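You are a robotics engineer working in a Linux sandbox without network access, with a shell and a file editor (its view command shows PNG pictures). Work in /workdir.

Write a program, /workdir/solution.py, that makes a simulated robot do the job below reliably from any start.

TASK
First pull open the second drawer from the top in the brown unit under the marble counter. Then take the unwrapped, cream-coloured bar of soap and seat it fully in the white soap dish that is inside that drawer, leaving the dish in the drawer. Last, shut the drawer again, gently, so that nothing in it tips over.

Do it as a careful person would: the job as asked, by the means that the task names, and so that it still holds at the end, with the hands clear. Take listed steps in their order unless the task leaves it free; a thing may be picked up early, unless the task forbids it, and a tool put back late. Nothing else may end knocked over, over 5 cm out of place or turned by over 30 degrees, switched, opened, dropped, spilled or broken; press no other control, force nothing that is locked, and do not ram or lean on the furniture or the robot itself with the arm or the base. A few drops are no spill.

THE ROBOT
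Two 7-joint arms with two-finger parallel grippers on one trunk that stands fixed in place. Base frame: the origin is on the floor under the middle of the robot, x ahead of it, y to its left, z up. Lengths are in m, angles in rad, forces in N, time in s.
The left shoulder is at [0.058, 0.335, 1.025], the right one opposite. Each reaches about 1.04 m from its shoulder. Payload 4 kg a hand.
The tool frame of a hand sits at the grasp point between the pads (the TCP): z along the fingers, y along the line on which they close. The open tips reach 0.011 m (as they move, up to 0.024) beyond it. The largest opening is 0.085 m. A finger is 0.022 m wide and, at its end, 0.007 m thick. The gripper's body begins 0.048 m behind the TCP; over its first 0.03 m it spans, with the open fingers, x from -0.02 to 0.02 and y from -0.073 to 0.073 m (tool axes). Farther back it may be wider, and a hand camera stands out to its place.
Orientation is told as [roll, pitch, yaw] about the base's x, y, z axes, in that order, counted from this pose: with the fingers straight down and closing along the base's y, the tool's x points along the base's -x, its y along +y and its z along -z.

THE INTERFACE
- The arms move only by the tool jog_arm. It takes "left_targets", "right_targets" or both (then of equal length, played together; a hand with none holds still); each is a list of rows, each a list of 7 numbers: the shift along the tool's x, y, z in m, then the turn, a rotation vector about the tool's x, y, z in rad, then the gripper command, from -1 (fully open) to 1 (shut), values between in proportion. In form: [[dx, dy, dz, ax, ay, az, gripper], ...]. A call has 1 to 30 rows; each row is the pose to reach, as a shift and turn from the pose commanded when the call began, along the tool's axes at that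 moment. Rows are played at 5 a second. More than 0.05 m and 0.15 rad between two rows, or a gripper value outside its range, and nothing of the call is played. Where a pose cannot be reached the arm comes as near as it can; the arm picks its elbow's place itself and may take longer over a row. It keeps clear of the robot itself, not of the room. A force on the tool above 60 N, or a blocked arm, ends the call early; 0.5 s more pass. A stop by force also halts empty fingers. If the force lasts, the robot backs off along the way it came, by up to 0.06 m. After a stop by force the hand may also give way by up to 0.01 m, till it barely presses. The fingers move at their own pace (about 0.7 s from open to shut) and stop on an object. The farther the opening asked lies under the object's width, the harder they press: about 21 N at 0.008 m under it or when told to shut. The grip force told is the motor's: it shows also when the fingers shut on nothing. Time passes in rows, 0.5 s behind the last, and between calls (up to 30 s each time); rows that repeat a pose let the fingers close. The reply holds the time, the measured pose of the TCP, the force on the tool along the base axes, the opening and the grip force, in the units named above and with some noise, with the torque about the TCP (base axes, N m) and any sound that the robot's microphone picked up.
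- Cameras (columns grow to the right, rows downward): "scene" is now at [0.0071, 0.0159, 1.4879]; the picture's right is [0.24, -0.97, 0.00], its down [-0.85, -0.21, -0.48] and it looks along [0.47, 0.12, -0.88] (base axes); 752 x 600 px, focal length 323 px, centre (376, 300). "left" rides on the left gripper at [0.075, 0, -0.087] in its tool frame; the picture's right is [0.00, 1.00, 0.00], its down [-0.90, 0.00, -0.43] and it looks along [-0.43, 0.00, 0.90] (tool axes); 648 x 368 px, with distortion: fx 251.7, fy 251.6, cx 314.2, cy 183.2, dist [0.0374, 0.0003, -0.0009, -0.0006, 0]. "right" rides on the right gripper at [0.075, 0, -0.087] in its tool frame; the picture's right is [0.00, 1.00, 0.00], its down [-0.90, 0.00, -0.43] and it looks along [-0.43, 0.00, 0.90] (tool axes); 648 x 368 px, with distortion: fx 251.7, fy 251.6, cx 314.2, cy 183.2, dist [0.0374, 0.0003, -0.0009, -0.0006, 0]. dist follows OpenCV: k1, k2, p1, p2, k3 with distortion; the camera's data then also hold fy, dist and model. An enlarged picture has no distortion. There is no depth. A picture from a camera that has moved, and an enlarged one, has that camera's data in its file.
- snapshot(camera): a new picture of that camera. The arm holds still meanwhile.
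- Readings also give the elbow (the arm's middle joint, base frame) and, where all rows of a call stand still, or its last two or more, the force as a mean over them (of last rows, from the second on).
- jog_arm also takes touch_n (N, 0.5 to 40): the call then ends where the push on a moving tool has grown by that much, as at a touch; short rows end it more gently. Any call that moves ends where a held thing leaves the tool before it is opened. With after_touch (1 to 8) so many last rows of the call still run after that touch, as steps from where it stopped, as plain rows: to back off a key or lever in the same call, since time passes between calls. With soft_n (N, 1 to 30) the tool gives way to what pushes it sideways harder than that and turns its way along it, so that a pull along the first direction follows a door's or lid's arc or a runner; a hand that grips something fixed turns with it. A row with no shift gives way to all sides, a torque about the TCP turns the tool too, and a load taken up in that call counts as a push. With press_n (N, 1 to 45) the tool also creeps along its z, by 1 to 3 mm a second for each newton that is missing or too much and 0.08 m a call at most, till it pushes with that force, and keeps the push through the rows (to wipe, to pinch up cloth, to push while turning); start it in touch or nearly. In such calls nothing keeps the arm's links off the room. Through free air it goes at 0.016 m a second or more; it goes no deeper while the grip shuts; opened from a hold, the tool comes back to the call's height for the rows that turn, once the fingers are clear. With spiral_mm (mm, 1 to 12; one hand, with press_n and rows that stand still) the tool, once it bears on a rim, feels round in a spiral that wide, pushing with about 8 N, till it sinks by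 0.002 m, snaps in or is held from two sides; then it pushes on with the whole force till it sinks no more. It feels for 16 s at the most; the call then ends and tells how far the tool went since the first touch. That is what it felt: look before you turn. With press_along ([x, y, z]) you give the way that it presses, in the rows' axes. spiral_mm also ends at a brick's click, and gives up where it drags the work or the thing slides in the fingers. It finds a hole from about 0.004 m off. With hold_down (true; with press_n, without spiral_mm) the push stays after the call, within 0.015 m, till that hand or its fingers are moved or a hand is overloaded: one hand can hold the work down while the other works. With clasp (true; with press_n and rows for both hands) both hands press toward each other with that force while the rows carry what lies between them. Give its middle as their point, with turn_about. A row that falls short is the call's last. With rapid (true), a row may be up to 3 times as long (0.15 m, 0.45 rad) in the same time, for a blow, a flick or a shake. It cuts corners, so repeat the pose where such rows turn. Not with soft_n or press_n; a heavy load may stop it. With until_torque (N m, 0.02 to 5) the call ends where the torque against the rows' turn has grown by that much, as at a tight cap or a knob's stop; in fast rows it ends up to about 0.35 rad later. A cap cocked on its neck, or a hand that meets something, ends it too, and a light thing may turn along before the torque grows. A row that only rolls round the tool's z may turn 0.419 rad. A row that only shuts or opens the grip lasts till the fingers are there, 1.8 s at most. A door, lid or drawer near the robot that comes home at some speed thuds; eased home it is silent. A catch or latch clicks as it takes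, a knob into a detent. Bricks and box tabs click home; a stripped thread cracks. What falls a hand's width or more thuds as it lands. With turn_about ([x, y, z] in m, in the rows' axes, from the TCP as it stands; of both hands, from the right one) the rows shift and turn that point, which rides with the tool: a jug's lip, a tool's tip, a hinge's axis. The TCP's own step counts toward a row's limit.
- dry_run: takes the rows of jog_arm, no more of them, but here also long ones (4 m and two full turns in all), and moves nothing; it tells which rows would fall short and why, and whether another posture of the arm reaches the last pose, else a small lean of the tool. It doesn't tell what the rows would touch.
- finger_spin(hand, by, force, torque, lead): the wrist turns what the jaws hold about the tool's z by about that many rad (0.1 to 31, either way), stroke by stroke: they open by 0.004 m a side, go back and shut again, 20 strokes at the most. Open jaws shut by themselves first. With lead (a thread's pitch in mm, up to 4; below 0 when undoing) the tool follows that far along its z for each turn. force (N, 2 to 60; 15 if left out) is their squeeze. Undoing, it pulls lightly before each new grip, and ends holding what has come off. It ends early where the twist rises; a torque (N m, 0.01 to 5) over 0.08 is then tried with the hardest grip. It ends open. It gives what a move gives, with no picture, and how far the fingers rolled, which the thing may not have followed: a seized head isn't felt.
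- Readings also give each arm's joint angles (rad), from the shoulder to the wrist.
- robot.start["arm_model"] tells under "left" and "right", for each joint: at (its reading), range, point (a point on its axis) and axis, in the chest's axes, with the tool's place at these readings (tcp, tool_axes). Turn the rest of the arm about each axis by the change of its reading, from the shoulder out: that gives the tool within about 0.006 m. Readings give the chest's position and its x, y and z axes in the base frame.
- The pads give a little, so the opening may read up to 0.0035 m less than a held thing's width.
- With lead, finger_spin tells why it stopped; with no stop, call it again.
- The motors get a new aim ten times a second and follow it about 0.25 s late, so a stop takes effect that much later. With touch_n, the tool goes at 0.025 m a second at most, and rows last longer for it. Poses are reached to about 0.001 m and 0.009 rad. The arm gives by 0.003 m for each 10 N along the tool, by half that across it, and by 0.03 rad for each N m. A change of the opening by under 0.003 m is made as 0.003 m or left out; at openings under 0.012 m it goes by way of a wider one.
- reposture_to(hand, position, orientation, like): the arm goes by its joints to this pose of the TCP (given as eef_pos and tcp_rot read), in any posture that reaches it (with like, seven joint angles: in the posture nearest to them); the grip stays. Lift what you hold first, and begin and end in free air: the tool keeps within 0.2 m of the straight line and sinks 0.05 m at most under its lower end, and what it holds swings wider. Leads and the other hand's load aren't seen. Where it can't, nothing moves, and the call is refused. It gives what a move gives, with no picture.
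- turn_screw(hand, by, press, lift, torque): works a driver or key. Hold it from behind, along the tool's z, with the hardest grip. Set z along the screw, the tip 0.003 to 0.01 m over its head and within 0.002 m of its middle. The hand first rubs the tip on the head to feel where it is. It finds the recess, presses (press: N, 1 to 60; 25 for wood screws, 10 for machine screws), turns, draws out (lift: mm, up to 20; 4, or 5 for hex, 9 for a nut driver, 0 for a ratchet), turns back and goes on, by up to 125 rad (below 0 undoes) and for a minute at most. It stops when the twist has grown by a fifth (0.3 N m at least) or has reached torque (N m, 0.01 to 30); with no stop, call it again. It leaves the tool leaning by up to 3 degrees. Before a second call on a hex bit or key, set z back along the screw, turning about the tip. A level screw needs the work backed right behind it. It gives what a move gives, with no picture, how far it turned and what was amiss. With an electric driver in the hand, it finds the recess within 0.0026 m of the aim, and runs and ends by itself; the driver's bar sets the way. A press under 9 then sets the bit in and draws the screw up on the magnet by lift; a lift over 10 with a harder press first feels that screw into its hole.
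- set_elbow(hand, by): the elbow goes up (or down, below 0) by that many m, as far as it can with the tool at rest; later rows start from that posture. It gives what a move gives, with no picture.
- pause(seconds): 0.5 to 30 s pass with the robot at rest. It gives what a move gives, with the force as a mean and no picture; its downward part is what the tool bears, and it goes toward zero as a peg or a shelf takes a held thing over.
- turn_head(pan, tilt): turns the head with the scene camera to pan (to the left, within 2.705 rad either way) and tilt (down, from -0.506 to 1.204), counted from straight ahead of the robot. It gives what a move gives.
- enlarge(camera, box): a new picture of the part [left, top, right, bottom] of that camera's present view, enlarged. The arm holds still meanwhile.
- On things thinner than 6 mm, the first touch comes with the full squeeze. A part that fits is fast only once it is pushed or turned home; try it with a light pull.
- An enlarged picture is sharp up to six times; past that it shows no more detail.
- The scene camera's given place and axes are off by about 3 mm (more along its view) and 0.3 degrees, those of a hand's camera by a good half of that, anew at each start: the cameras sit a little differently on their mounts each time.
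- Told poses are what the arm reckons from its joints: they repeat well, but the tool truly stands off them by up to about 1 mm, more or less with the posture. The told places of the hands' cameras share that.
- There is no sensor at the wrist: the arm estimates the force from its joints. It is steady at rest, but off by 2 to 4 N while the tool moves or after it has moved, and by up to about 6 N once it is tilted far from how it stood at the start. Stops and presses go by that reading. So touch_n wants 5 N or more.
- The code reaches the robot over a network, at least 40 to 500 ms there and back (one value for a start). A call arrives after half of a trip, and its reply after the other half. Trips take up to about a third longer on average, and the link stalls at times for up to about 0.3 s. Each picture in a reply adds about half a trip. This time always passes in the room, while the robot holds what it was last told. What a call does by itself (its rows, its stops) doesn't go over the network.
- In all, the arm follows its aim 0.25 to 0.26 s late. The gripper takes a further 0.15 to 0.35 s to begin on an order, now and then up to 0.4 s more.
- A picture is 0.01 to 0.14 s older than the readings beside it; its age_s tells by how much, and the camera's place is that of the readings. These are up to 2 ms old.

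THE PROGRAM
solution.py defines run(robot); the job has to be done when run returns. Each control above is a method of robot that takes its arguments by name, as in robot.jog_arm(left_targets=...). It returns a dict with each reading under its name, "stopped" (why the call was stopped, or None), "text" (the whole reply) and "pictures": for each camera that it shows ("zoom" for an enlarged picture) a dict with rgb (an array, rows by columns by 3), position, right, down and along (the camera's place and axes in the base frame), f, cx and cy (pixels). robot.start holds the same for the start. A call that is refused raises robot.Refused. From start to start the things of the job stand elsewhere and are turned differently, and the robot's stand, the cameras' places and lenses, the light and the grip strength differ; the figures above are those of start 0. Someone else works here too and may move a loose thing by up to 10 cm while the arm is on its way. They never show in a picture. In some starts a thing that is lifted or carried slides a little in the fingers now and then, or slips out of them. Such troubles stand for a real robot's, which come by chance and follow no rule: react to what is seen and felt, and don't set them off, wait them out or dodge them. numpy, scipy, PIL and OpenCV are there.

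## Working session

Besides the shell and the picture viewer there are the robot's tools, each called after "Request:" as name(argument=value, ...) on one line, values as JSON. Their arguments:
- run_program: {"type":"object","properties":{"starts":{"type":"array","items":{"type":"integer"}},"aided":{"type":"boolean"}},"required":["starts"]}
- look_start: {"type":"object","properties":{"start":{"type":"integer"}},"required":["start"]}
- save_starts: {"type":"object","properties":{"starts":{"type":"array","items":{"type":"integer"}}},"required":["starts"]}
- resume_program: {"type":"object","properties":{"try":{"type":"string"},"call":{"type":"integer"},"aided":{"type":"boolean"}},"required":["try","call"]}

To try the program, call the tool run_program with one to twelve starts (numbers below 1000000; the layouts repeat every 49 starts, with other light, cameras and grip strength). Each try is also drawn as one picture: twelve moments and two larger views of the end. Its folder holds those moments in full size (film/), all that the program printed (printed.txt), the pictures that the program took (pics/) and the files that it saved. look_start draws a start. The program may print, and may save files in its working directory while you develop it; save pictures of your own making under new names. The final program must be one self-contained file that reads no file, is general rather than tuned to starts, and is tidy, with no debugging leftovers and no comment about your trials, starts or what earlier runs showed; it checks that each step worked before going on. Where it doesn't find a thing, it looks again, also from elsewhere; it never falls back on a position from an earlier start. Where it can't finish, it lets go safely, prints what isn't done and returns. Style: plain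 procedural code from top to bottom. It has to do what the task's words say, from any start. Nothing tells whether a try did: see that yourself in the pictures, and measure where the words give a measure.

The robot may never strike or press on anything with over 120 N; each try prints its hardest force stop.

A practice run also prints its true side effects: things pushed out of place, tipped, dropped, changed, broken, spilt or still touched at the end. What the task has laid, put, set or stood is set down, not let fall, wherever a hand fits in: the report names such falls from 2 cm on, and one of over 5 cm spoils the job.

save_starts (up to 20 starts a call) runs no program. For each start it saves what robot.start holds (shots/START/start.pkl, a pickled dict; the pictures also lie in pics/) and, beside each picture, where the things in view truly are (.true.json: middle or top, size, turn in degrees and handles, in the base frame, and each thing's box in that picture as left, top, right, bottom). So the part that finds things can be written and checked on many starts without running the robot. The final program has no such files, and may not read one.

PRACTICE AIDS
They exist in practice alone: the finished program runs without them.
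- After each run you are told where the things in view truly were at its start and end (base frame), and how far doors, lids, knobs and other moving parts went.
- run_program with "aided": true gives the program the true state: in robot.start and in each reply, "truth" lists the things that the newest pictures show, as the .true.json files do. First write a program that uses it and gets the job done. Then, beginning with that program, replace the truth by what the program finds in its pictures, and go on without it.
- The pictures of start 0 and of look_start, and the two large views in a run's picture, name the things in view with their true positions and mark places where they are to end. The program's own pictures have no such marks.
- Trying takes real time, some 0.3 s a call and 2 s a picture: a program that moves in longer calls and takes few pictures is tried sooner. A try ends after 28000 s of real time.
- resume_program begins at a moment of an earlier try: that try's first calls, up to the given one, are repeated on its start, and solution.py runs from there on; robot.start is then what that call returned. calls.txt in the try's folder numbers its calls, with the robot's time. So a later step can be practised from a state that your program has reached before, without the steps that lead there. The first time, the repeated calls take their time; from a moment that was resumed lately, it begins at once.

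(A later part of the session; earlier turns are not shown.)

View /workdir/pics/t_show.jpg

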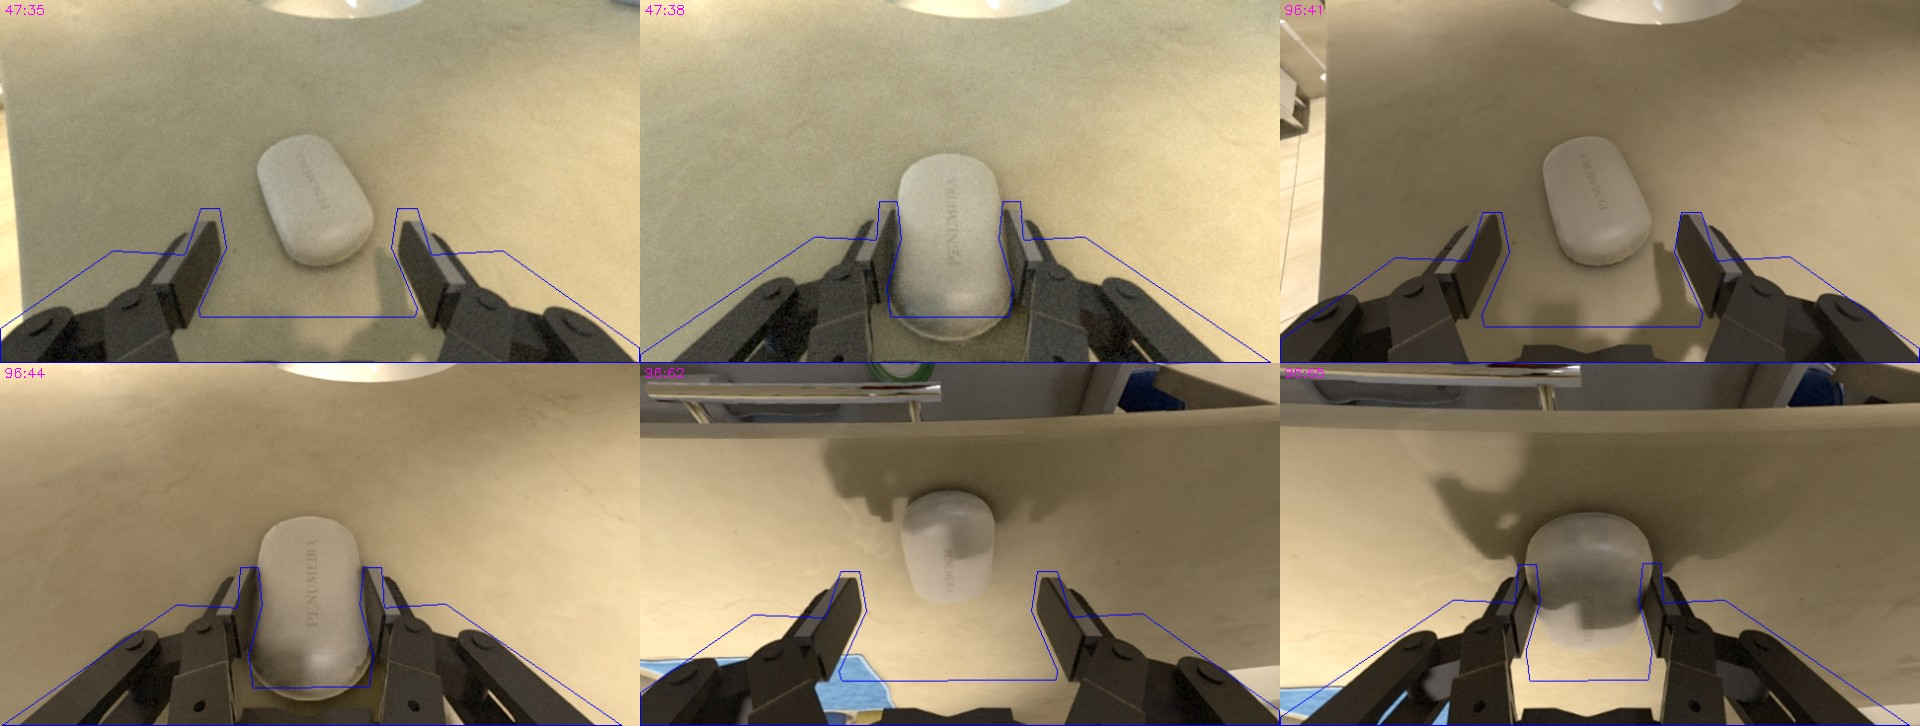

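```bash
cd /workdir && cat mk.sh && wc -l src/*.py && cat src/a_head.py src/b_motion.py
```

```text
#!/bin/bash
cd /workdir; cat src/a_head.py <(echo) src/b_motion.py src/c_vision.py src/d_task.py > final.py
cat final.py "$@" > solution.py; python3 -c "import ast;ast.parse(open('solution.py').read())"; python3 -m pyflakes solution.py 2>/dev/null
exit 0
  114 src/a_head.py
  289 src/b_motion.py
   33 src/c_truth.py
  399 src/c_vision.py
  346 src/d_task.py
   59 src/z_dev.py
 1240 total
"""Open the second vanity drawer, seat the bar of soap in the dish inside it, and shut the drawer.

Places on the furniture are told in the unit's frame: its origin is on the floor under the middle of
the shut drawers' handles, and its axes point inward, to the left and up. Where that frame, the soap
and the dish are is found in the pictures. The state of a run is passed round as `job`.
"""
from itertools import product
from types import SimpleNamespace

import cv2
import numpy as np
from scipy.spatial.transform import Rotation

UP = np.array([0.0, 0.0, 1.0])
FINGERS_DOWN = np.diag([-1.0, 1.0, -1.0])
HANDS = ("right", "left")
OTHER = {"right": "left", "left": "right"}

# Sizes of the furniture and of the things, in m. An edge is told as (inward, height).
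COUNTER_Z = 0.748
BAR_HEIGHTS = (0.667, 0.552, 0.437, 0.325)
BAR_Z = BAR_HEIGHTS[1]
BAR_LENGTH, BAR_RADIUS = 0.205, 0.006
FRONT_SETBACK, FRONT_MIDDLE, HALF_WIDTH = 0.033, 0.046, 0.31
DRAWER_FLOOR_Z, CONTENTS_TOP_Z, DRAWER_TOP_Z, WALL_THICKNESS = 0.53, 0.592, 0.608, 0.026
COUNTER_EDGE, FRONT_TOP_EDGE, FRONT_LOW_EDGE = (-0.007, 0.737), (0.055, DRAWER_TOP_Z), (0.036, 0.497)
SOAP_SIZE, SOAP_ROUNDING = np.array([0.087, 0.057, 0.03]), (0.62, 0.55)
DISH_SIZE, DISH_CORNER, RIM_WIDTH = np.array([0.125, 0.09]), 0.026, 0.003
SEAT_Z, RIM_Z = 0.54, 0.553

# How much lighter, bluer and redder the soap is than what lies round it, and how much that may vary.
TINT_ON_COUNTER = np.array([(0.17, 0.16, -0.035), (0.35, 0.07, 0.04)])
TINT_IN_DISH = np.array([(0.4, -0.07, 0.015), (0.25, 0.06, 0.04)])
TINT_ON_DRAWER_FLOOR = np.array([(0.0, -0.11, 0.03), (0.25, 0.05, 0.03)])

# What the arms keep off, as (low corner, high corner): the room in the unit's frame, the robot in its own.
ROOM_BOXES = [
    ((-0.008, -0.4, 0.72), (0.8, 1.1, COUNTER_Z)),    # counter
    ((FRONT_SETBACK, -0.4, 0.0), (0.8, 1.1, 0.72)),   # unit and apron
    ((-0.006, -0.1, 0.661), (0.04, 0.1, 0.673)),      # top handle
    ((0.48, -0.4, 0.0), (0.8, 1.1, 1.1)),             # bottles and tap
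    ((0.64, -0.4, 0.0), (2.0, 2.0, 3.0)),             # back wall
    ((-3.0, -3.0, 0.0), (2.0, -0.303, 3.0)),          # side wall
    ((-3.0, -3.0, -1.0), (2.0, 3.0, 0.47)),           # all that is lower than the work
    ((-0.25, 0.7, 0.0), (0.8, 1.6, 0.8)),             # towel ring and tray
]
ROBOT_BOXES = [((-0.3, -0.47, 0.0), (0.15, 0.47, 0.92)), ((-0.12, -0.08, 0.0), (0.08, 0.08, 1.65))]

# The arm as balls: shares of the upper arm and of the forearm with radii, then the hand in tool axes.
UPPER_ARM_BALLS = np.array([(0.35, 0.055), (0.68, 0.055), (1.0, 0.068)])
FOREARM_BALLS = np.array([(0.33, 0.05), (0.66, 0.048), (1.0, 0.055)])
HAND_BALLS = np.array([
    (0, 0, -0.25, 0.045), (0, 0, -0.19, 0.042), (0, 0, -0.13, 0.04), (-0.042, 0, -0.103, 0.02),
    (0.055, 0.025, -0.152, 0.028), (0.055, -0.025, -0.152, 0.028), (0.08, 0, -0.097, 0.02),
    (0, 0.048, -0.072, 0.016), (0, -0.048, -0.072, 0.016)])

# How far a fingertip's corner stands out from the TCP, in tool axes, with the soap between the pads.
FINGERTIP_CORNER = np.array([0.011, 0.0, 0.019])

OPEN_GAP, NARROW_GAP, FRONT_GAP, BAR_GAP, SHUT_GAP = 0.085, 0.069, 0.042, 0.032, 0.0
FULL_OPENING, CATCH_REACH = 0.35, 0.03
TRAVEL_MARGIN, WORK_MARGIN, JOINT_MARGIN = 0.025, 0.008, 0.2

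# By how many degrees the hand may lean along the soap: best, at most in the drawer, and on the counter.
UPRIGHT, SLANTED = (0, -10, 10, -20, 20), (-25, 25, -30, 30, -35, 35)
ANY_LEAN = (0, -20, 20, -35, 35, -50, 50, -62, 62)

# By how many degrees the open fingers may stand askew round the soap.
SKEWS = (0, -10, 10, -18, 18, -24, 24, -30, 30)


class Trouble(Exception):
    """A step that did not work."""


# ---------------------------------------------------------------- geometry

def turn(vector):
    return Rotation.from_rotvec(vector).as_matrix()


def rotation_vector(matrix):
    return Rotation.from_matrix(matrix).as_rotvec()


def yawed(angle):
    return turn(UP * angle)


def half_turn_wrap(angle):
    """The least turn that has the same effect on a thing with two like ends."""
    return (angle + np.pi / 2) % np.pi - np.pi / 2


def like_yaw(yaw, near):
    """Of the two yaws that a thing with two like ends has, the one nearer to another."""
    return near + half_turn_wrap(yaw - near)


def to_unit(job, points):
    return (np.asarray(points) - job.origin) @ yawed(job.heading)


def from_unit(job, points):
    return np.asarray(points) @ yawed(job.heading).T + job.origin


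def box_distance(points, boxes):
    """Signed distance from each point to the nearest box."""
    low, high = np.array(boxes).transpose(1, 0, 2)
    out = np.maximum(low - points[..., None, :], points[..., None, :] - high)
    return (np.linalg.norm(np.maximum(out, 0), axis=-1) + np.minimum(out.max(-1), 0)).min(-1)


# ---------------------------------------------------------------- arm model and planning

def arm_model(start, hand):
    told = start["arm_model"][hand]
    chest, chest_axes = np.array(start["chest position"]), np.array(start["chest axes"])
    axes = np.array(told["axis"]) @ chest_axes
    axes /= np.linalg.norm(axes, axis=1, keepdims=True)
    low, high = np.array(told["range"]).T
    return SimpleNamespace(
        at=np.array(told["at"]), low=low, high=high, axes=axes,
        cross=np.array([np.cross(np.eye(3), axis) for axis in axes]),
        points=np.array(told["point"]) @ chest_axes + chest,
        tcp=np.array(told["tcp"]) @ chest_axes + chest, rot=(np.array(told["tool_axes"]) @ chest_axes).T)


def forward(arm, postures):
    """Tool place, tool axes, joint places and joint axes for each posture."""
    rot, shift = np.tile(np.eye(3), (len(postures), 1, 1)), np.zeros((len(postures), 3))
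    points, axes = [], []
    for point, axis, cross, angle in zip(arm.points, arm.axes, arm.cross, (postures - arm.at).T):
        points.append(rot @ point + shift)
        axes.append(rot @ axis)
        angle = angle[:, None, None]
        rot = rot @ (np.eye(3) + np.sin(angle) * cross + (1 - np.cos(angle)) * (cross @ cross))
        shift = points[-1] - rot @ point
    return rot @ arm.tcp + shift, rot @ arm.rot, np.stack(points, 1), np.stack(axes, 1)


def inverse(arm, postures, pos, rot, rounds):
    """Bring the postures to the tool poses by the least joint motion; also tell which got there."""
    for _ in range(rounds):
        tcp, tool, points, axes = forward(arm, postures)
        error = np.hstack([pos - tcp, 0.3 * rotation_vector(rot @ tool.transpose(0, 2, 1))])
        effect = np.concatenate([np.cross(axes, tcp[:, None] - points), 0.3 * axes], 2)
        damped = effect.transpose(0, 2, 1) @ effect + 1e-4 * np.eye(6)
        step = (effect @ np.linalg.solve(damped, error[..., None]))[..., 0]
        step /= np.maximum(1, np.abs(step).max(1, keepdims=True) / 0.5)
        postures = np.clip(postures + step, arm.low + JOINT_MARGIN, arm.high - JOINT_MARGIN)
    return postures, np.linalg.norm(error, axis=1) < 0.001


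def joints(job, hand):
    return np.array(job.reading[hand + "_joint angles"])


def arm_balls(job, hand, postures, fingers=True):
    """Centres and radii of balls that cover the arm in each posture."""
    tcp, rot, points, _ = forward(job.arms[hand], postures)
    shoulder, elbow, wrist = points[:, None, 1], points[:, None, 3], points[:, None, 5]
    on_hand = HAND_BALLS
    if fingers:
        y = job.gap[hand] / 2
        on_hand = np.vstack([on_hand, [(0, side * (y + 0.003), 0.011, 0.013) for side in (1, -1)],
                             [(0, side * (y + 0.015), -0.035, 0.018) for side in (1, -1)]])
    centres = np.concatenate([shoulder + UPPER_ARM_BALLS[:, :1] * (elbow - shoulder),
                              elbow + FOREARM_BALLS[:, :1] * (wrist - elbow),
                              tcp[:, None] + on_hand[:, :3] @ rot.transpose(0, 2, 1)], 1)
    return centres, np.concatenate([UPPER_ARM_BALLS[:, 1], FOREARM_BALLS[:, 1], on_hand[:, 3]])


def ball_distance(centres, radii, others, other_radii):
    apart = np.linalg.norm(centres[:, :, None] - others, axis=-1)
    return (apart - radii[:, None] - other_radii).min((1, 2))


def drawer_boxes(opening):
    """The drawer's handle, its front, its sides and what stands in it."""
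    face, inside = FRONT_SETBACK - opening, HALF_WIDTH - WALL_THICKNESS
    return [((-opening - BAR_RADIUS, -0.1, BAR_Z - BAR_RADIUS), (0.1, 0.1, BAR_Z + BAR_RADIUS)),
            ((face, -HALF_WIDTH, 0.47), (face + WALL_THICKNESS, HALF_WIDTH, DRAWER_TOP_Z)),
            ((face, inside, 0.47), (0.1, HALF_WIDTH, DRAWER_TOP_Z)),
            ((face, -HALF_WIDTH, 0.47), (0.1, -inside, DRAWER_TOP_Z)),
            ((face, -HALF_WIDTH, 0.47), (0.1, HALF_WIDTH, CONTENTS_TOP_Z))]


def clearance(job, hand, postures, opening, fingers):
    """Least distance of the arm from the room, the drawer, the robot's body and its own upper arm."""
    centres, radii = arm_balls(job, hand, postures, fingers)
    drawer = drawer_boxes(opening)
    apart = np.minimum(box_distance(to_unit(job, centres), ROOM_BOXES + drawer), box_distance(centres, ROBOT_BOXES))
    own = np.linalg.norm(centres[:, 7:] - centres[:, :1], axis=-1) - radii[7:] - radii[0]
    return np.minimum((apart - radii).min(1), own.min(1))


def travel_clearance(job, hand, postures):
    """Clearance in free air: the fingers, the other arm and what lies on the counter count as well."""
    centres, radii = arm_balls(job, hand, postures)
    others, other_radii = arm_balls(job, OTHER[hand], joints(job, OTHER[hand])[None])
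    loose = [((0.0, -HALF_WIDTH, COUNTER_Z), (0.8, 1.1, COUNTER_Z + SOAP_SIZE[2]))]
    return np.min([clearance(job, hand, postures, job.opening, True),
                   ball_distance(centres, radii, others[0], other_radii + 0.02),
                   (box_distance(to_unit(job, centres), loose) - radii).min(1)], axis=0)


def joint_length(steps):
    return np.linalg.norm(steps * [2, 2, 1.5, 1.5, 1, 1, 0.5], axis=-1)


def find_way(job, hand, goal):
    """Postures that lead to the goal by straight, free joint moves, or None."""
    arm, start = job.arms[hand], joints(job, hand)
    margin = min(TRAVEL_MARGIN, travel_clearance(job, hand, np.array([start, goal])).min() - 0.003)

    def free(a, b):
        a, b = np.broadcast_arrays(np.atleast_2d(a), np.atleast_2d(b))
        good = np.ones(len(a), bool)
        for shares in np.linspace(0, 1, 81)[1:].reshape(8, 10).T:
            if good.any():
                path = a[good, None] + shares[:, None] * (b - a)[good, None]
                good[good] = (travel_clearance(job, hand, path.reshape(-1, 7)) > margin).reshape(-1, 8).all(1)
        return good

    if free(start, goal)[0]:
        return [goal]
    for spread in (0.2, 0.4, 0.7, 1.0, 1.4):
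        via = start + job.rng.uniform(0, 1, (400, 1)) * (goal - start) + job.rng.normal(0, spread, (400, 7))
        via = np.clip(via, arm.low + JOINT_MARGIN, arm.high - JOINT_MARGIN)
        first, last = free(start, via), free(via, goal)
        if (first & last).any():
            via = via[first & last]
            return [via[np.argmin(joint_length(via - start) + joint_length(goal - via))], goal]
        if first.any() and last.any():
            a, b = np.array(list(product(via[first], via[last]))).transpose(1, 0, 2)
            shortest = np.argsort(joint_length(a - start) + joint_length(b - a) + joint_length(goal - b))[:300]
            for k in shortest[free(a[shortest], b[shortest])]:
                return [a[k], b[k], goal]
    return None


def plan(job, hand, options, seeds=30):
    """Ways to do a piece of work with one hand, the best first.

    Each option has a cost and a chain of (place, axes, drawer's opening) that the tool runs along in
    straight lines. It begins and ends in free air. A plan adds the posture to begin in, and the postures
    that the arm then passes through. The first of the seed postures is the present one. After setbacks the
    order is shuffled somewhat, so that the work is tried another way.
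    """
    arm, now = job.arms[hand], joints(job, hand)
    pos, rot, opening = (np.array([[link[k] for link in o.chain] for o in options]) for k in range(3))
    stretch = np.linalg.norm(pos - 0.309 * rot[..., 2] - arm.points[1], axis=-1).max(1)
    which = np.repeat(np.flatnonzero(stretch < 0.73), seeds)
    if not len(which):
        return []
    guess = job.rng.uniform([-1.6, 0, -1.8, 0.4, -3, -2, -3], [1.6, 1.9, 1.8, 2.3, 3, 2, 3], (len(which), 7))
    guess[::seeds] = now
    postures, good = inverse(arm, guess, pos[which, 0], rot[which, 0], 30)
    good &= clearance(job, hand, postures, opening[0, 0], True) > TRAVEL_MARGIN - 0.005
    which, trail, least = which[good], postures[good, None], np.full(good.sum(), 0.05)
    for k in range(pos.shape[1] - 1):
        shift, swing = pos[:, k + 1] - pos[:, k], rotation_vector(rot[:, k + 1] @ rot[:, k].transpose(0, 2, 1))
        steps = int(max(np.linalg.norm(shift, axis=1).max() / 0.025, np.linalg.norm(swing, axis=1).max() / 0.12)) + 1
        for share in np.arange(1, steps + 1) / steps:
            if not len(which):
                return []
            postures, good = inverse(arm, trail[:, -1], pos[which, k] + share * shift[which],
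                                     turn(share * swing[which]) @ rot[which, k], 3)
            slid = opening[0, k] + share * (opening[0, k + 1] - opening[0, k])
            least = np.minimum(least, clearance(job, hand, postures, slid, False))
            good &= (least > WORK_MARGIN) & (np.abs(postures - trail[:, -1]).max(1) < 0.35)
            which, least, trail = which[good], least[good], np.concatenate([trail, postures[:, None]], 1)[good]
    if not len(which):
        return []
    slack = np.minimum(trail - arm.low, arm.high - trail).min((1, 2))
    cost = (np.array([o.cost for o in options])[which] + 0.15 * joint_length(trail[:, 0] - now)
            - 30 * least - 5 * np.minimum(slack, 0.5) + job.setbacks * job.rng.uniform(0, 0.5, len(options))[which])
    good = (slack > JOINT_MARGIN + 0.01) & (clearance(job, hand, trail[:, -1], opening[0, -1], True) > 0.015)
    return [SimpleNamespace(**{**vars(options[which[k]]), "cost": cost[k], "hand": hand, "trail": trail[k]})
            for k in np.argsort(cost) if good[k]][:12]


def plan_either_hand(job, options):
    return sorted((p for hand in HANDS for p in plan(job, hand, options)), key=lambda p: p.cost)


# ---------------------------------------------------------------- moving

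def tool_pose(job, hand):
    rot = Rotation.from_euler("xyz", job.reading[hand + "_tcp_rot"]).as_matrix() @ FINGERS_DOWN
    return np.array(job.reading[hand + "_eef_pos"]), rot


def finger_gap(job, hand):
    return job.reading[hand + "_finger_gap"]


def grip_command(job, hand):
    return float(np.clip(1 - 2 * job.gap[hand] / OPEN_GAP, -1, 1))


def jog(job, hand, shift, swing, step, **settings):
    """Shift and turn the tool in its own axes, in one call. Tell whether it got all the way."""
    count = int(np.clip(np.ceil(max(np.linalg.norm(shift) / step, np.linalg.norm(swing) / 0.12)), 1, 30))
    rows = [[*(np.r_[shift, swing] * k / count).tolist(), grip_command(job, hand)] for k in range(1, count + 1)]
    job.reading = job.robot.jog_arm(**{hand + "_targets": rows}, **settings)
    return not job.reading["stopped"] and not any("out of reach" in key for key in job.reading)


def glide(job, hand, pos, rot, step=0.03, **settings):
    """Move the tool in a straight line to a pose, and on if it only fell short. Tell whether it got there."""
    for _ in range(3):
        now, tool = tool_pose(job, hand)
        if jog(job, hand, (pos - now) @ tool, rotation_vector(tool.T @ rot), step, **settings):
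            return True
        if job.reading["stopped"]:
            break
    return False


def set_fingers(job, hand, gap):
    job.gap[hand] = gap
    job.reading = job.robot.jog_arm(**{hand + "_targets": [[0, 0, 0, 0, 0, 0, grip_command(job, hand)]] * 4})


def hops(arm, start, goal):
    """Split a joint move into hops over each of which the tool stays near a straight line."""
    for count in range(1, 9):
        path = np.linspace(start, goal, 8 * count + 1)
        tcp = forward(arm, path)[0]
        legs = [tcp[k:k + 9] for k in range(0, 8 * count, 8)]
        if all(np.linalg.norm(leg - np.linspace(leg[0], leg[-1], 9), axis=1).max() < 0.1
               and leg[:, 2].min() > leg[[0, -1], 2].min() - 0.025 for leg in legs):
            break
    return path[8::8]


def travel(job, hand, goal):
    """Take the arm through free air into a posture. Tell whether it got there."""
    arm, way = job.arms[hand], find_way(job, hand, goal)
    if way is None:
        return False
    for stop in way:
        for posture in hops(arm, joints(job, hand), stop):
            (pos,), (rot,), _, _ = forward(arm, posture[None])
            angles = Rotation.from_matrix(rot @ FINGERS_DOWN).as_euler("xyz")
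            try:
                job.reading = job.robot.reposture_to(hand=hand, position=pos.tolist(), orientation=angles.tolist(),
                                                     like=posture.tolist())
            except job.robot.Refused:
                return False
            if job.reading["stopped"] or joint_length(joints(job, hand) - posture) > 0.5:
                return False
    return True


def make_way(job, hand, centres, radii):
    """Move an arm out of these balls, if it is in them, by as little as will do."""
    arm, now = job.arms[hand], joints(job, hand)
    if ball_distance(*arm_balls(job, hand, now[None]), centres, radii)[0] > 0:
        return True
    for spread in (0.15, 0.3, 0.45, 0.6, 0.9):
        postures = np.clip(now + job.rng.normal(0, spread, (1500, 7)) * [1, 1, 1, 1, 0.5, 0.5, 0],
                           arm.low + 2 * JOINT_MARGIN, arm.high - 2 * JOINT_MARGIN)
        postures = postures[travel_clearance(job, hand, postures) > 1.6 * TRAVEL_MARGIN]
        postures = postures[np.argsort(joint_length(postures - now))]
        postures = [p for p in postures if ball_distance(*arm_balls(job, hand, p[None]), centres, radii)[0] > 0.015]
        if any(travel(job, hand, posture) for posture in postures[:3]):
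            return True
    return False


def clear_view(job, points):
    """Move both arms out of the scene camera's lines of sight to these points."""
    lines = np.linspace(job.scene.eye, np.array(points), 16)[2:].reshape(-1, 3)
    for hand in HANDS:
        make_way(job, hand, lines, np.full(len(lines), 0.02))


def can_follow(job, hand, chain):
    """Ask the robot whether it can run along a chain from its present posture."""
    now, tool = tool_pose(job, hand)
    rows = [[*((pos - now) @ tool).tolist(), *rotation_vector(tool.T @ rot).tolist(), grip_command(job, hand)]
            for pos, rot, _ in chain]
    return not any("fall short" in key for key in job.robot.dry_run(**{hand + "_targets": rows}))


def begin(job, plans):
    """Take up the first plan that the robot can carry out: the other arm makes way, this one gets ready."""
    for chosen in plans[:8]:
        hand = chosen.hand
        centres, radii = arm_balls(job, hand, np.vstack([chosen.trail[::3], chosen.trail[-1]]))
        if not make_way(job, OTHER[hand], centres.reshape(-1, 3), np.tile(radii, len(centres)) + 0.06):
            continue
        if job.gap[hand] != chosen.gap:
            set_fingers(job, hand, chosen.gap)
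        if travel(job, hand, chosen.trail[0]) and can_follow(job, hand, chosen.chain):
            return chosen
    return None
```

```bash
cd /workdir && cat src/d_task.py
```

```text
# ---------------------------------------------------------------- the drawer

def drawer_grip(job, opening, pitch, lean, camera_side):
    """Poses in free air, just off the grip and in it, for a hand that points down by pitch and aside by lean.

    The hand takes the handle, or, if it points straight down, the top of the drawer's front.
    """
    inward, left, _ = yawed(job.heading).T
    z, x = inward * np.cos(pitch) - UP * np.sin(pitch), camera_side * left
    rot = np.column_stack([x, np.cross(z, x), z]) @ turn([0, lean, 0])
    held = from_unit(job, [-opening, 0, BAR_Z]) - 0.006 * z
    if pitch > 1.5:
        held = from_unit(job, [FRONT_MIDDLE - opening, 0, DRAWER_TOP_Z + 0.011])
    off = held - 0.03 * z
    free = off + (0.08 * UP if pitch > 0.9 else -0.07 * z)
    return [(pos, rot, opening) for pos in (free, off, held)]


def plan_stroke(job, goal):
    """Plans for sliding the drawer as far toward the goal as one grip allows."""
    grips = [*product(np.radians([35, 55, 65]), np.radians([0, -25, 25]), (1, -1)), *product([np.pi / 2], [0], (1, -1))]
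    for end in np.linspace(goal, job.opening, int(abs(goal - job.opening) / 0.025) + 2)[:-1]:
        options = [SimpleNamespace(chain=drawer_grip(job, job.opening, *grip) + drawer_grip(job, end, *grip)[::-1],
                                   gap=FRONT_GAP if grip[0] > 1.5 else BAR_GAP, grip=grip, end=end,
                                   cost=abs(grip[1]) + 3 * (grip[0] - 0.6) ** 2)
                   for grip in grips if grip[0] < 0.9 or min(end, job.opening) > 0.06]
        plans = plan_either_hand(job, options)
        if plans:
            return plans
    return []


def holding_drawer(job, hand):
    return BAR_RADIUS < finger_gap(job, hand) < 0.024


def slide_held_drawer(job, hand, end):
    """Slide the gripped drawer to an opening, slowly, and slower still into its catch. Tell whether it got there.

    While the catch is pulled free the hand also bears down, so that the handle stays deep between the pads.
    """
    inward = yawed(job.heading)[:, 0]
    shut_at = tool_pose(job, hand)[0] @ inward + job.opening
    aim = job.opening
    while aim != end:
        rot, settings = tool_pose(job, hand)[1], {}
        if aim > CATCH_REACH:
            stop, step = np.clip(end, max(aim - 0.12, CATCH_REACH), aim + 0.12), 0.007
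        elif end < aim:
            stop, step = end, 0.002
        else:
            stop, step = min(end, aim + 0.07), 0.005
            settings = {"press_n": min(13 + 6 * job.setbacks, 28), "press_along": (-UP @ rot).tolist()}
        went = jog(job, hand, (aim - stop) * inward @ rot, np.zeros(3), step, **settings)
        if not holding_drawer(job, hand):
            return False
        aim, job.opening = stop, shut_at - tool_pose(job, hand)[0] @ inward
        if not went:
            return False
    return True


def press_home(job, hand):
    """Ease the gripped drawer against its stop. Tell whether it was felt where it should be, or the catch was heard."""
    inward = yawed(job.heading)[:, 0]
    before, heard = tool_pose(job, hand)[0], str(job.reading.get("heard"))
    jog(job, hand, 0.02 * inward @ tool_pose(job, hand)[1], np.zeros(3), 0.001, touch_n=14)
    job.opening -= (tool_pose(job, hand)[0] - before) @ inward
    clicked = "click" in heard + str(job.reading.get("heard"))
    return bool(job.reading["stopped"]) and (clicked or job.opening < 0.004)


def stroke(job, goal):
    """Grip the drawer, slide it toward an opening and let go. Tell whether it got all the way there."""
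    chosen = begin(job, plan_stroke(job, goal))
    if chosen is None or not see_handle(job, chosen.hand):
        job.setbacks += 1
        return False
    hand = chosen.hand
    free, off, held = drawer_grip(job, job.opening, *chosen.grip)
    worked = (glide(job, hand, *free[:2]) and glide(job, hand, *off[:2], step=0.015)
              and glide(job, hand, *held[:2], step=0.005, touch_n=10))
    if worked:
        set_fingers(job, hand, SHUT_GAP)
        worked = holding_drawer(job, hand) and slide_held_drawer(job, hand, chosen.end)
        if worked and chosen.end == 0:
            worked = press_home(job, hand)
        set_fingers(job, hand, chosen.gap)
    glide(job, hand, tool_pose(job, hand)[0] + off[0] - held[0], off[1], step=0.01)
    glide(job, hand, tool_pose(job, hand)[0] + free[0] - off[0], free[1], step=0.02)
    job.setbacks = 0 if worked else job.setbacks + 1
    return worked and chosen.end == goal


def open_drawer(job):
    """Pull the drawer out as far as it can come and still keep off the robot's column."""
    find_unit(job)
    inward, left, _ = to_unit(job, np.zeros(3))
    beside = max(abs(left) - HALF_WIDTH, 0)
    goal = min(FULL_OPENING, -inward - np.sqrt(max(0.16 ** 2 - beside ** 2, 0)))
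    for _ in range(7):
        stroke(job, goal)
        if job.opening > goal - 0.02:
            return
    if job.opening < 0.25:
        raise Trouble("the drawer could not be pulled open")


def shut_drawer(job):
    if not any(stroke(job, 0.0) for _ in range(7)):
        raise Trouble("the drawer could not be pushed home")


# ---------------------------------------------------------------- the soap

def soap_grip(centre, yaw, tilt):
    """Tool pose with the pads low on the long sides of a level bar of soap; tilt leans the hand along the bar."""
    rot = yawed(yaw) @ turn([0, tilt, 0]) @ FINGERS_DOWN
    return centre - (0.008 + 0.004 * abs(tilt)) * rot[:, 2], rot


def carry_height(pos):
    return np.r_[pos[:2], COUNTER_Z + 0.06]


def put_chain(job, centre, yaw, tilt):
    """Poses from which the camera sees past the held soap, over the place, on it and clear of it again."""
    put, rot = soap_grip(centre, yaw, tilt)
    over = carry_height(put)
    aside = max(0.015 + 0.25 * tilt, 0) if centre[2] < COUNTER_Z else 0
    return [(pos, rot, job.opening) for pos in (over + aside * yawed(yaw)[:, 0], over, put, put + 0.12 * UP)]


def pick_chain(job, centre, yaw, tilt, goal):
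    """Poses over the soap, round it, lifted, and on a way to a goal pose that stays above the counter or the drawer."""
    pick, rot = soap_grip(centre, yaw, tilt)
    lifted = carry_height(pick)
    inward, left, height = to_unit(job, lifted)
    bend = (lifted + goal[0]) / 2
    if inward > 0 > to_unit(job, goal[0])[0]:
        bend = from_unit(job, [min(inward, 0.07), np.clip(left, -0.22, 0.22), height])
    ready = pick - 0.09 * rot[:, 2] if centre[2] > COUNTER_Z else pick + 0.12 * UP
    return [(pos, axes, job.opening) for pos, axes in ((ready, rot), (pick, rot), (lifted, rot), (bend, goal[1] @ rot))]


def plan_carry(job, soap, target, tilts):
    """Plans for bringing the soap from one place and yaw to another in a single grip."""
    least = half_turn_wrap(target.yaw - soap.yaw)
    options = []
    for yaw, tilt, swing in product((soap.yaw, soap.yaw + np.pi), np.radians(tilts),
                                    (least, least - np.copysign(np.pi, least))):
        put = put_chain(job, target.pos, yaw + swing, tilt)
        options.append(SimpleNamespace(
            chain=pick_chain(job, soap.pos, yaw, tilt, (put[0][0], yawed(swing / 2))) + put, yaw=yaw, tilt=tilt,
            swing=swing, target=target, gap=OPEN_GAP if soap.pos[2] > COUNTER_Z else NARROW_GAP,
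            cost=3 * abs(tilt) + tilt + 0.2 * abs(swing)))
    return plan_either_hand(job, options)


def plan_relay(job, soap, seat, tilts):
    """Plans for moving the soap to a spot near the counter's edge from where it can well be brought into the dish."""
    for inward, left, yaw in product((0.07, 0.045), (0.1, 0.2, 0.0, 0.3, -0.1), np.radians([0, 90, 30, -30, 60, -60])):
        spot, beyond = (SimpleNamespace(pos=from_unit(job, [at, left, COUNTER_Z + SOAP_SIZE[2] / 2]),
                                        yaw=job.heading + yaw) for at in (inward, inward + 0.006))
        plans = plan_carry(job, beyond, seat, tilts) and plan_carry(job, soap, spot, ANY_LEAN)
        if plans:
            return plans
    return []


def plan_soap(job, soap, seat):
    """Plans for bringing the soap into the dish, or a stage nearer to it, with the hand leaning as little as may be.

    A bar on the counter that is out of reach as it lies is gripped askew, and the shutting fingers turn it.
    """
    for skew in np.radians(SKEWS if soap.pos[2] > COUNTER_Z else [0]):
        bar = SimpleNamespace(pos=soap.pos, yaw=soap.yaw + skew)
        plans = plan_carry(job, bar, bar, ANY_LEAN) and (
            plan_carry(job, bar, seat, UPRIGHT) or plan_relay(job, bar, seat, [0])
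            or plan_relay(job, bar, seat, UPRIGHT) or plan_carry(job, bar, seat, SLANTED)
            or plan_relay(job, bar, seat, SLANTED))
        if plans:
            return plans
    return []


def moved(thing, before, shift, swing):
    return np.linalg.norm((thing.pos - before.pos)[:2]) > shift or abs(half_turn_wrap(thing.yaw - before.yaw)) > swing


def holding_soap(job, hand):
    return abs(finger_gap(job, hand) - SOAP_SIZE[1]) < 0.007


def convey(job, hand, chain, step=0.025):
    """Run along a chain with the soap. Tell whether that worked and the soap is still held."""
    return all(glide(job, hand, pos, rot, step) and holding_soap(job, hand) for pos, rot, *_ in chain)


def take_hold(job, chosen, soap, higher=0.0):
    """Come down to the soap, looking on the way, and grip it. Give the chain for lifting it from there, or None."""
    hand, chain = chosen.hand, chosen.chain
    goal = chosen.chain[4][0], yawed(chosen.swing / 2)
    for share, step in ((0.5, 0.02), (1, 0.008)):
        seen = spot_soap(job, hand_view(job, hand), area_round(job, soap.pos, 0.06), soap.pos[2], least=0.08)
        if seen is None or moved(seen, soap, 0.03, 0.4):
            break
        yaw = chosen.yaw + half_turn_wrap(seen.yaw - soap.yaw)
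        chain = pick_chain(job, seen.pos + higher * UP, yaw, chosen.tilt, goal)
        (ready, _, _), (pick, rot, _) = chain[:2]
        glide(job, hand, ready + share * (pick - ready), rot, step, touch_n=9)
    if np.linalg.norm(tool_pose(job, hand)[0] - chain[1][0]) < 0.008:
        set_fingers(job, hand, SHUT_GAP)
        if holding_soap(job, hand):
            job.load = (seen.pos - pick) @ rot
            see_load(job, hand, hand_view(job, hand), chosen.tilt)
            if abs(job.load[0]) < 0.013:
                return chain
        set_fingers(job, hand, chosen.gap)
    glide(job, hand, *chain[0][:2])
    return None


def lower(job, hand, pos, rot):
    """Lower the held soap till it touches, at about this pose. Tell how much higher that was."""
    if convey(job, hand, [(pos + 0.025 * UP, rot)], step=0.015):
        glide(job, hand, pos - 0.014 * UP, rot, step=0.003, touch_n=7)
    return tool_pose(job, hand)[0][2] - pos[2]


def let_go(job, hand, lowest=0.0):
    """Open the fingers a little, with their tips no lower than this, draw them up clear, then open them wide."""
    pos, rot = tool_pose(job, hand)
    too_low = lowest - pos[2] + np.abs(rot[2]) @ FINGERTIP_CORNER
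    if too_low > 0.001:
        glide(job, hand, pos + too_low * UP, rot)
    set_fingers(job, hand, SOAP_SIZE[1] + 0.006)
    glide(job, hand, pos + 0.05 * UP, rot, step=0.008)
    job.gap[hand] = OPEN_GAP
    glide(job, hand, pos + 0.12 * UP, rot, step=0.02)


def put_in_dish(job, chosen):
    """From above the drawer, find the dish, come down to it and set the soap in. Tell whether it is seated.

    The fingertips open only a little under the rim: farther down they would wedge in the dish's sloping wall.
    """
    hand, tilt, seat, yaw = chosen.hand, chosen.tilt, chosen.target, chosen.yaw + chosen.swing
    for _ in range(4):
        if not convey(job, hand, put_chain(job, seat.pos, yaw, tilt)[:1]):
            return False
        view = hand_view(job, hand)
        see_load(job, hand, view, tilt)
        dish = spot_dish(job, view, seat) or seat
        yaw = like_yaw(dish.yaw, yaw)
        look, over, (put, rot, _), _ = chain = put_chain(job, seat_in(dish).pos, yaw, tilt)
        if moved(dish, seat, 0.02, 0.15) and not plan(job, hand, [SimpleNamespace(chain=chain, cost=0)], seeds=1):
            return False
        seat = seat_in(dish)
        if not convey(job, hand, [over, (put + 0.08 * UP + 0.35 * (look[0] - over[0]), rot)]):
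            return False
        view = hand_view(job, hand)
        see_load(job, hand, view, tilt)
        dish = fit_dish(job, view, seat, 0.006)
        put = seat_in(dish).pos - rot @ job.load
        if dish.score > 0.45 and convey(job, hand, [(put + 0.08 * UP, rot)]):
            if lower(job, hand, put, rot) < 0.02 and holding_soap(job, hand):
                let_go(job, hand, lowest=RIM_Z - 0.006)
                return see_seated(job, hand, seat)
        if not convey(job, hand, [over]):
            return False
    return False


def put_back(job, hand, chain):
    """Bring the held soap back along the chain that lifted it; if that way is barred, sink till it touches."""
    pos, rot = tool_pose(job, hand)
    if convey(job, hand, [(carry_height(pos), rot), chain[3], chain[2]]):
        lower(job, hand, *chain[1][:2])
    elif holding_soap(job, hand):
        pos, rot = tool_pose(job, hand)
        glide(job, hand, np.r_[pos[:2], DRAWER_FLOOR_Z], rot, step=0.005, touch_n=7)


def carry(job, chosen, soap):
    """Pick the soap up and set it down as planned, or else back where it was. Tell whether it is in the dish."""
    hand = chosen.hand
    chain = take_hold(job, chosen, soap)
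    if chain and convey(job, hand, chain[2:3], step=0.012) and convey(job, hand, chain[3:]):
        if chosen.target.pos[2] < COUNTER_Z:
            if put_in_dish(job, chosen):
                return True
        elif convey(job, hand, chosen.chain[5:6]):
            lower(job, hand, *chosen.chain[6][:2])
            let_go(job, hand)
    if job.gap[hand] == SHUT_GAP:
        if holding_soap(job, hand):
            put_back(job, hand, chain)
        let_go(job, hand)
    return False


def straighten(job, chosen, soap):
    """Take a soap that lies askew in the dish, above the rim, and set it in the middle. Tell whether it is seated."""
    hand, seat = chosen.hand, chosen.target
    if see_seated(job, hand, seat):
        return True
    if take_hold(job, chosen, soap, higher=0.01) is None:
        return False
    pos, rot = tool_pose(job, hand)
    if convey(job, hand, [(pos + 0.02 * UP, rot)], step=0.005):
        rot = soap_grip(seat.pos, like_yaw(seat.yaw, chosen.yaw + chosen.swing), chosen.tilt)[1]
        lower(job, hand, seat.pos - rot @ job.load, rot)
    let_go(job, hand)
    return see_seated(job, hand, seat)


def seat_soap(job):
    for job.setbacks in range(10):
        seat, soap = seat_in(find_dish(job)), find_soap(job)
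        in_dish = soap.pos[2] < COUNTER_Z and not moved(soap, seat, 0.062, np.pi)
        if soap.pos[2] < COUNTER_Z and not in_dish:
            soap.pos[2] = DRAWER_FLOOR_Z + SOAP_SIZE[2] / 2
        chosen = begin(job, plan_carry(job, soap, seat, UPRIGHT + SLANTED) if in_dish else plan_soap(job, soap, seat))
        if chosen and (straighten if in_dish else carry)(job, chosen, soap):
            job.setbacks = 0
            return
    raise Trouble("the soap could not be seated in the dish")


# ---------------------------------------------------------------- the job

def run(robot):
    start = robot.start
    job = SimpleNamespace(robot=robot, reading=start, rng=np.random.default_rng(0), opening=0.0, load=None, setbacks=0,
                          scene=make_view(start["pictures"]["scene"]),
                          arms={hand: arm_model(start, hand) for hand in HANDS},
                          gap={hand: OPEN_GAP for hand in HANDS})
    steps = [(open_drawer, "open the drawer"), (seat_soap, "seat the soap in the dish"),
             (shut_drawer, "shut the drawer")]
    for number, (step, _) in enumerate(steps):
        try:
            step(job)
        except (Trouble, robot.Refused) as trouble:
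            print(f"Stopped: {trouble}. Not done: {', '.join(name for _, name in steps[number:])}.")
            return
```

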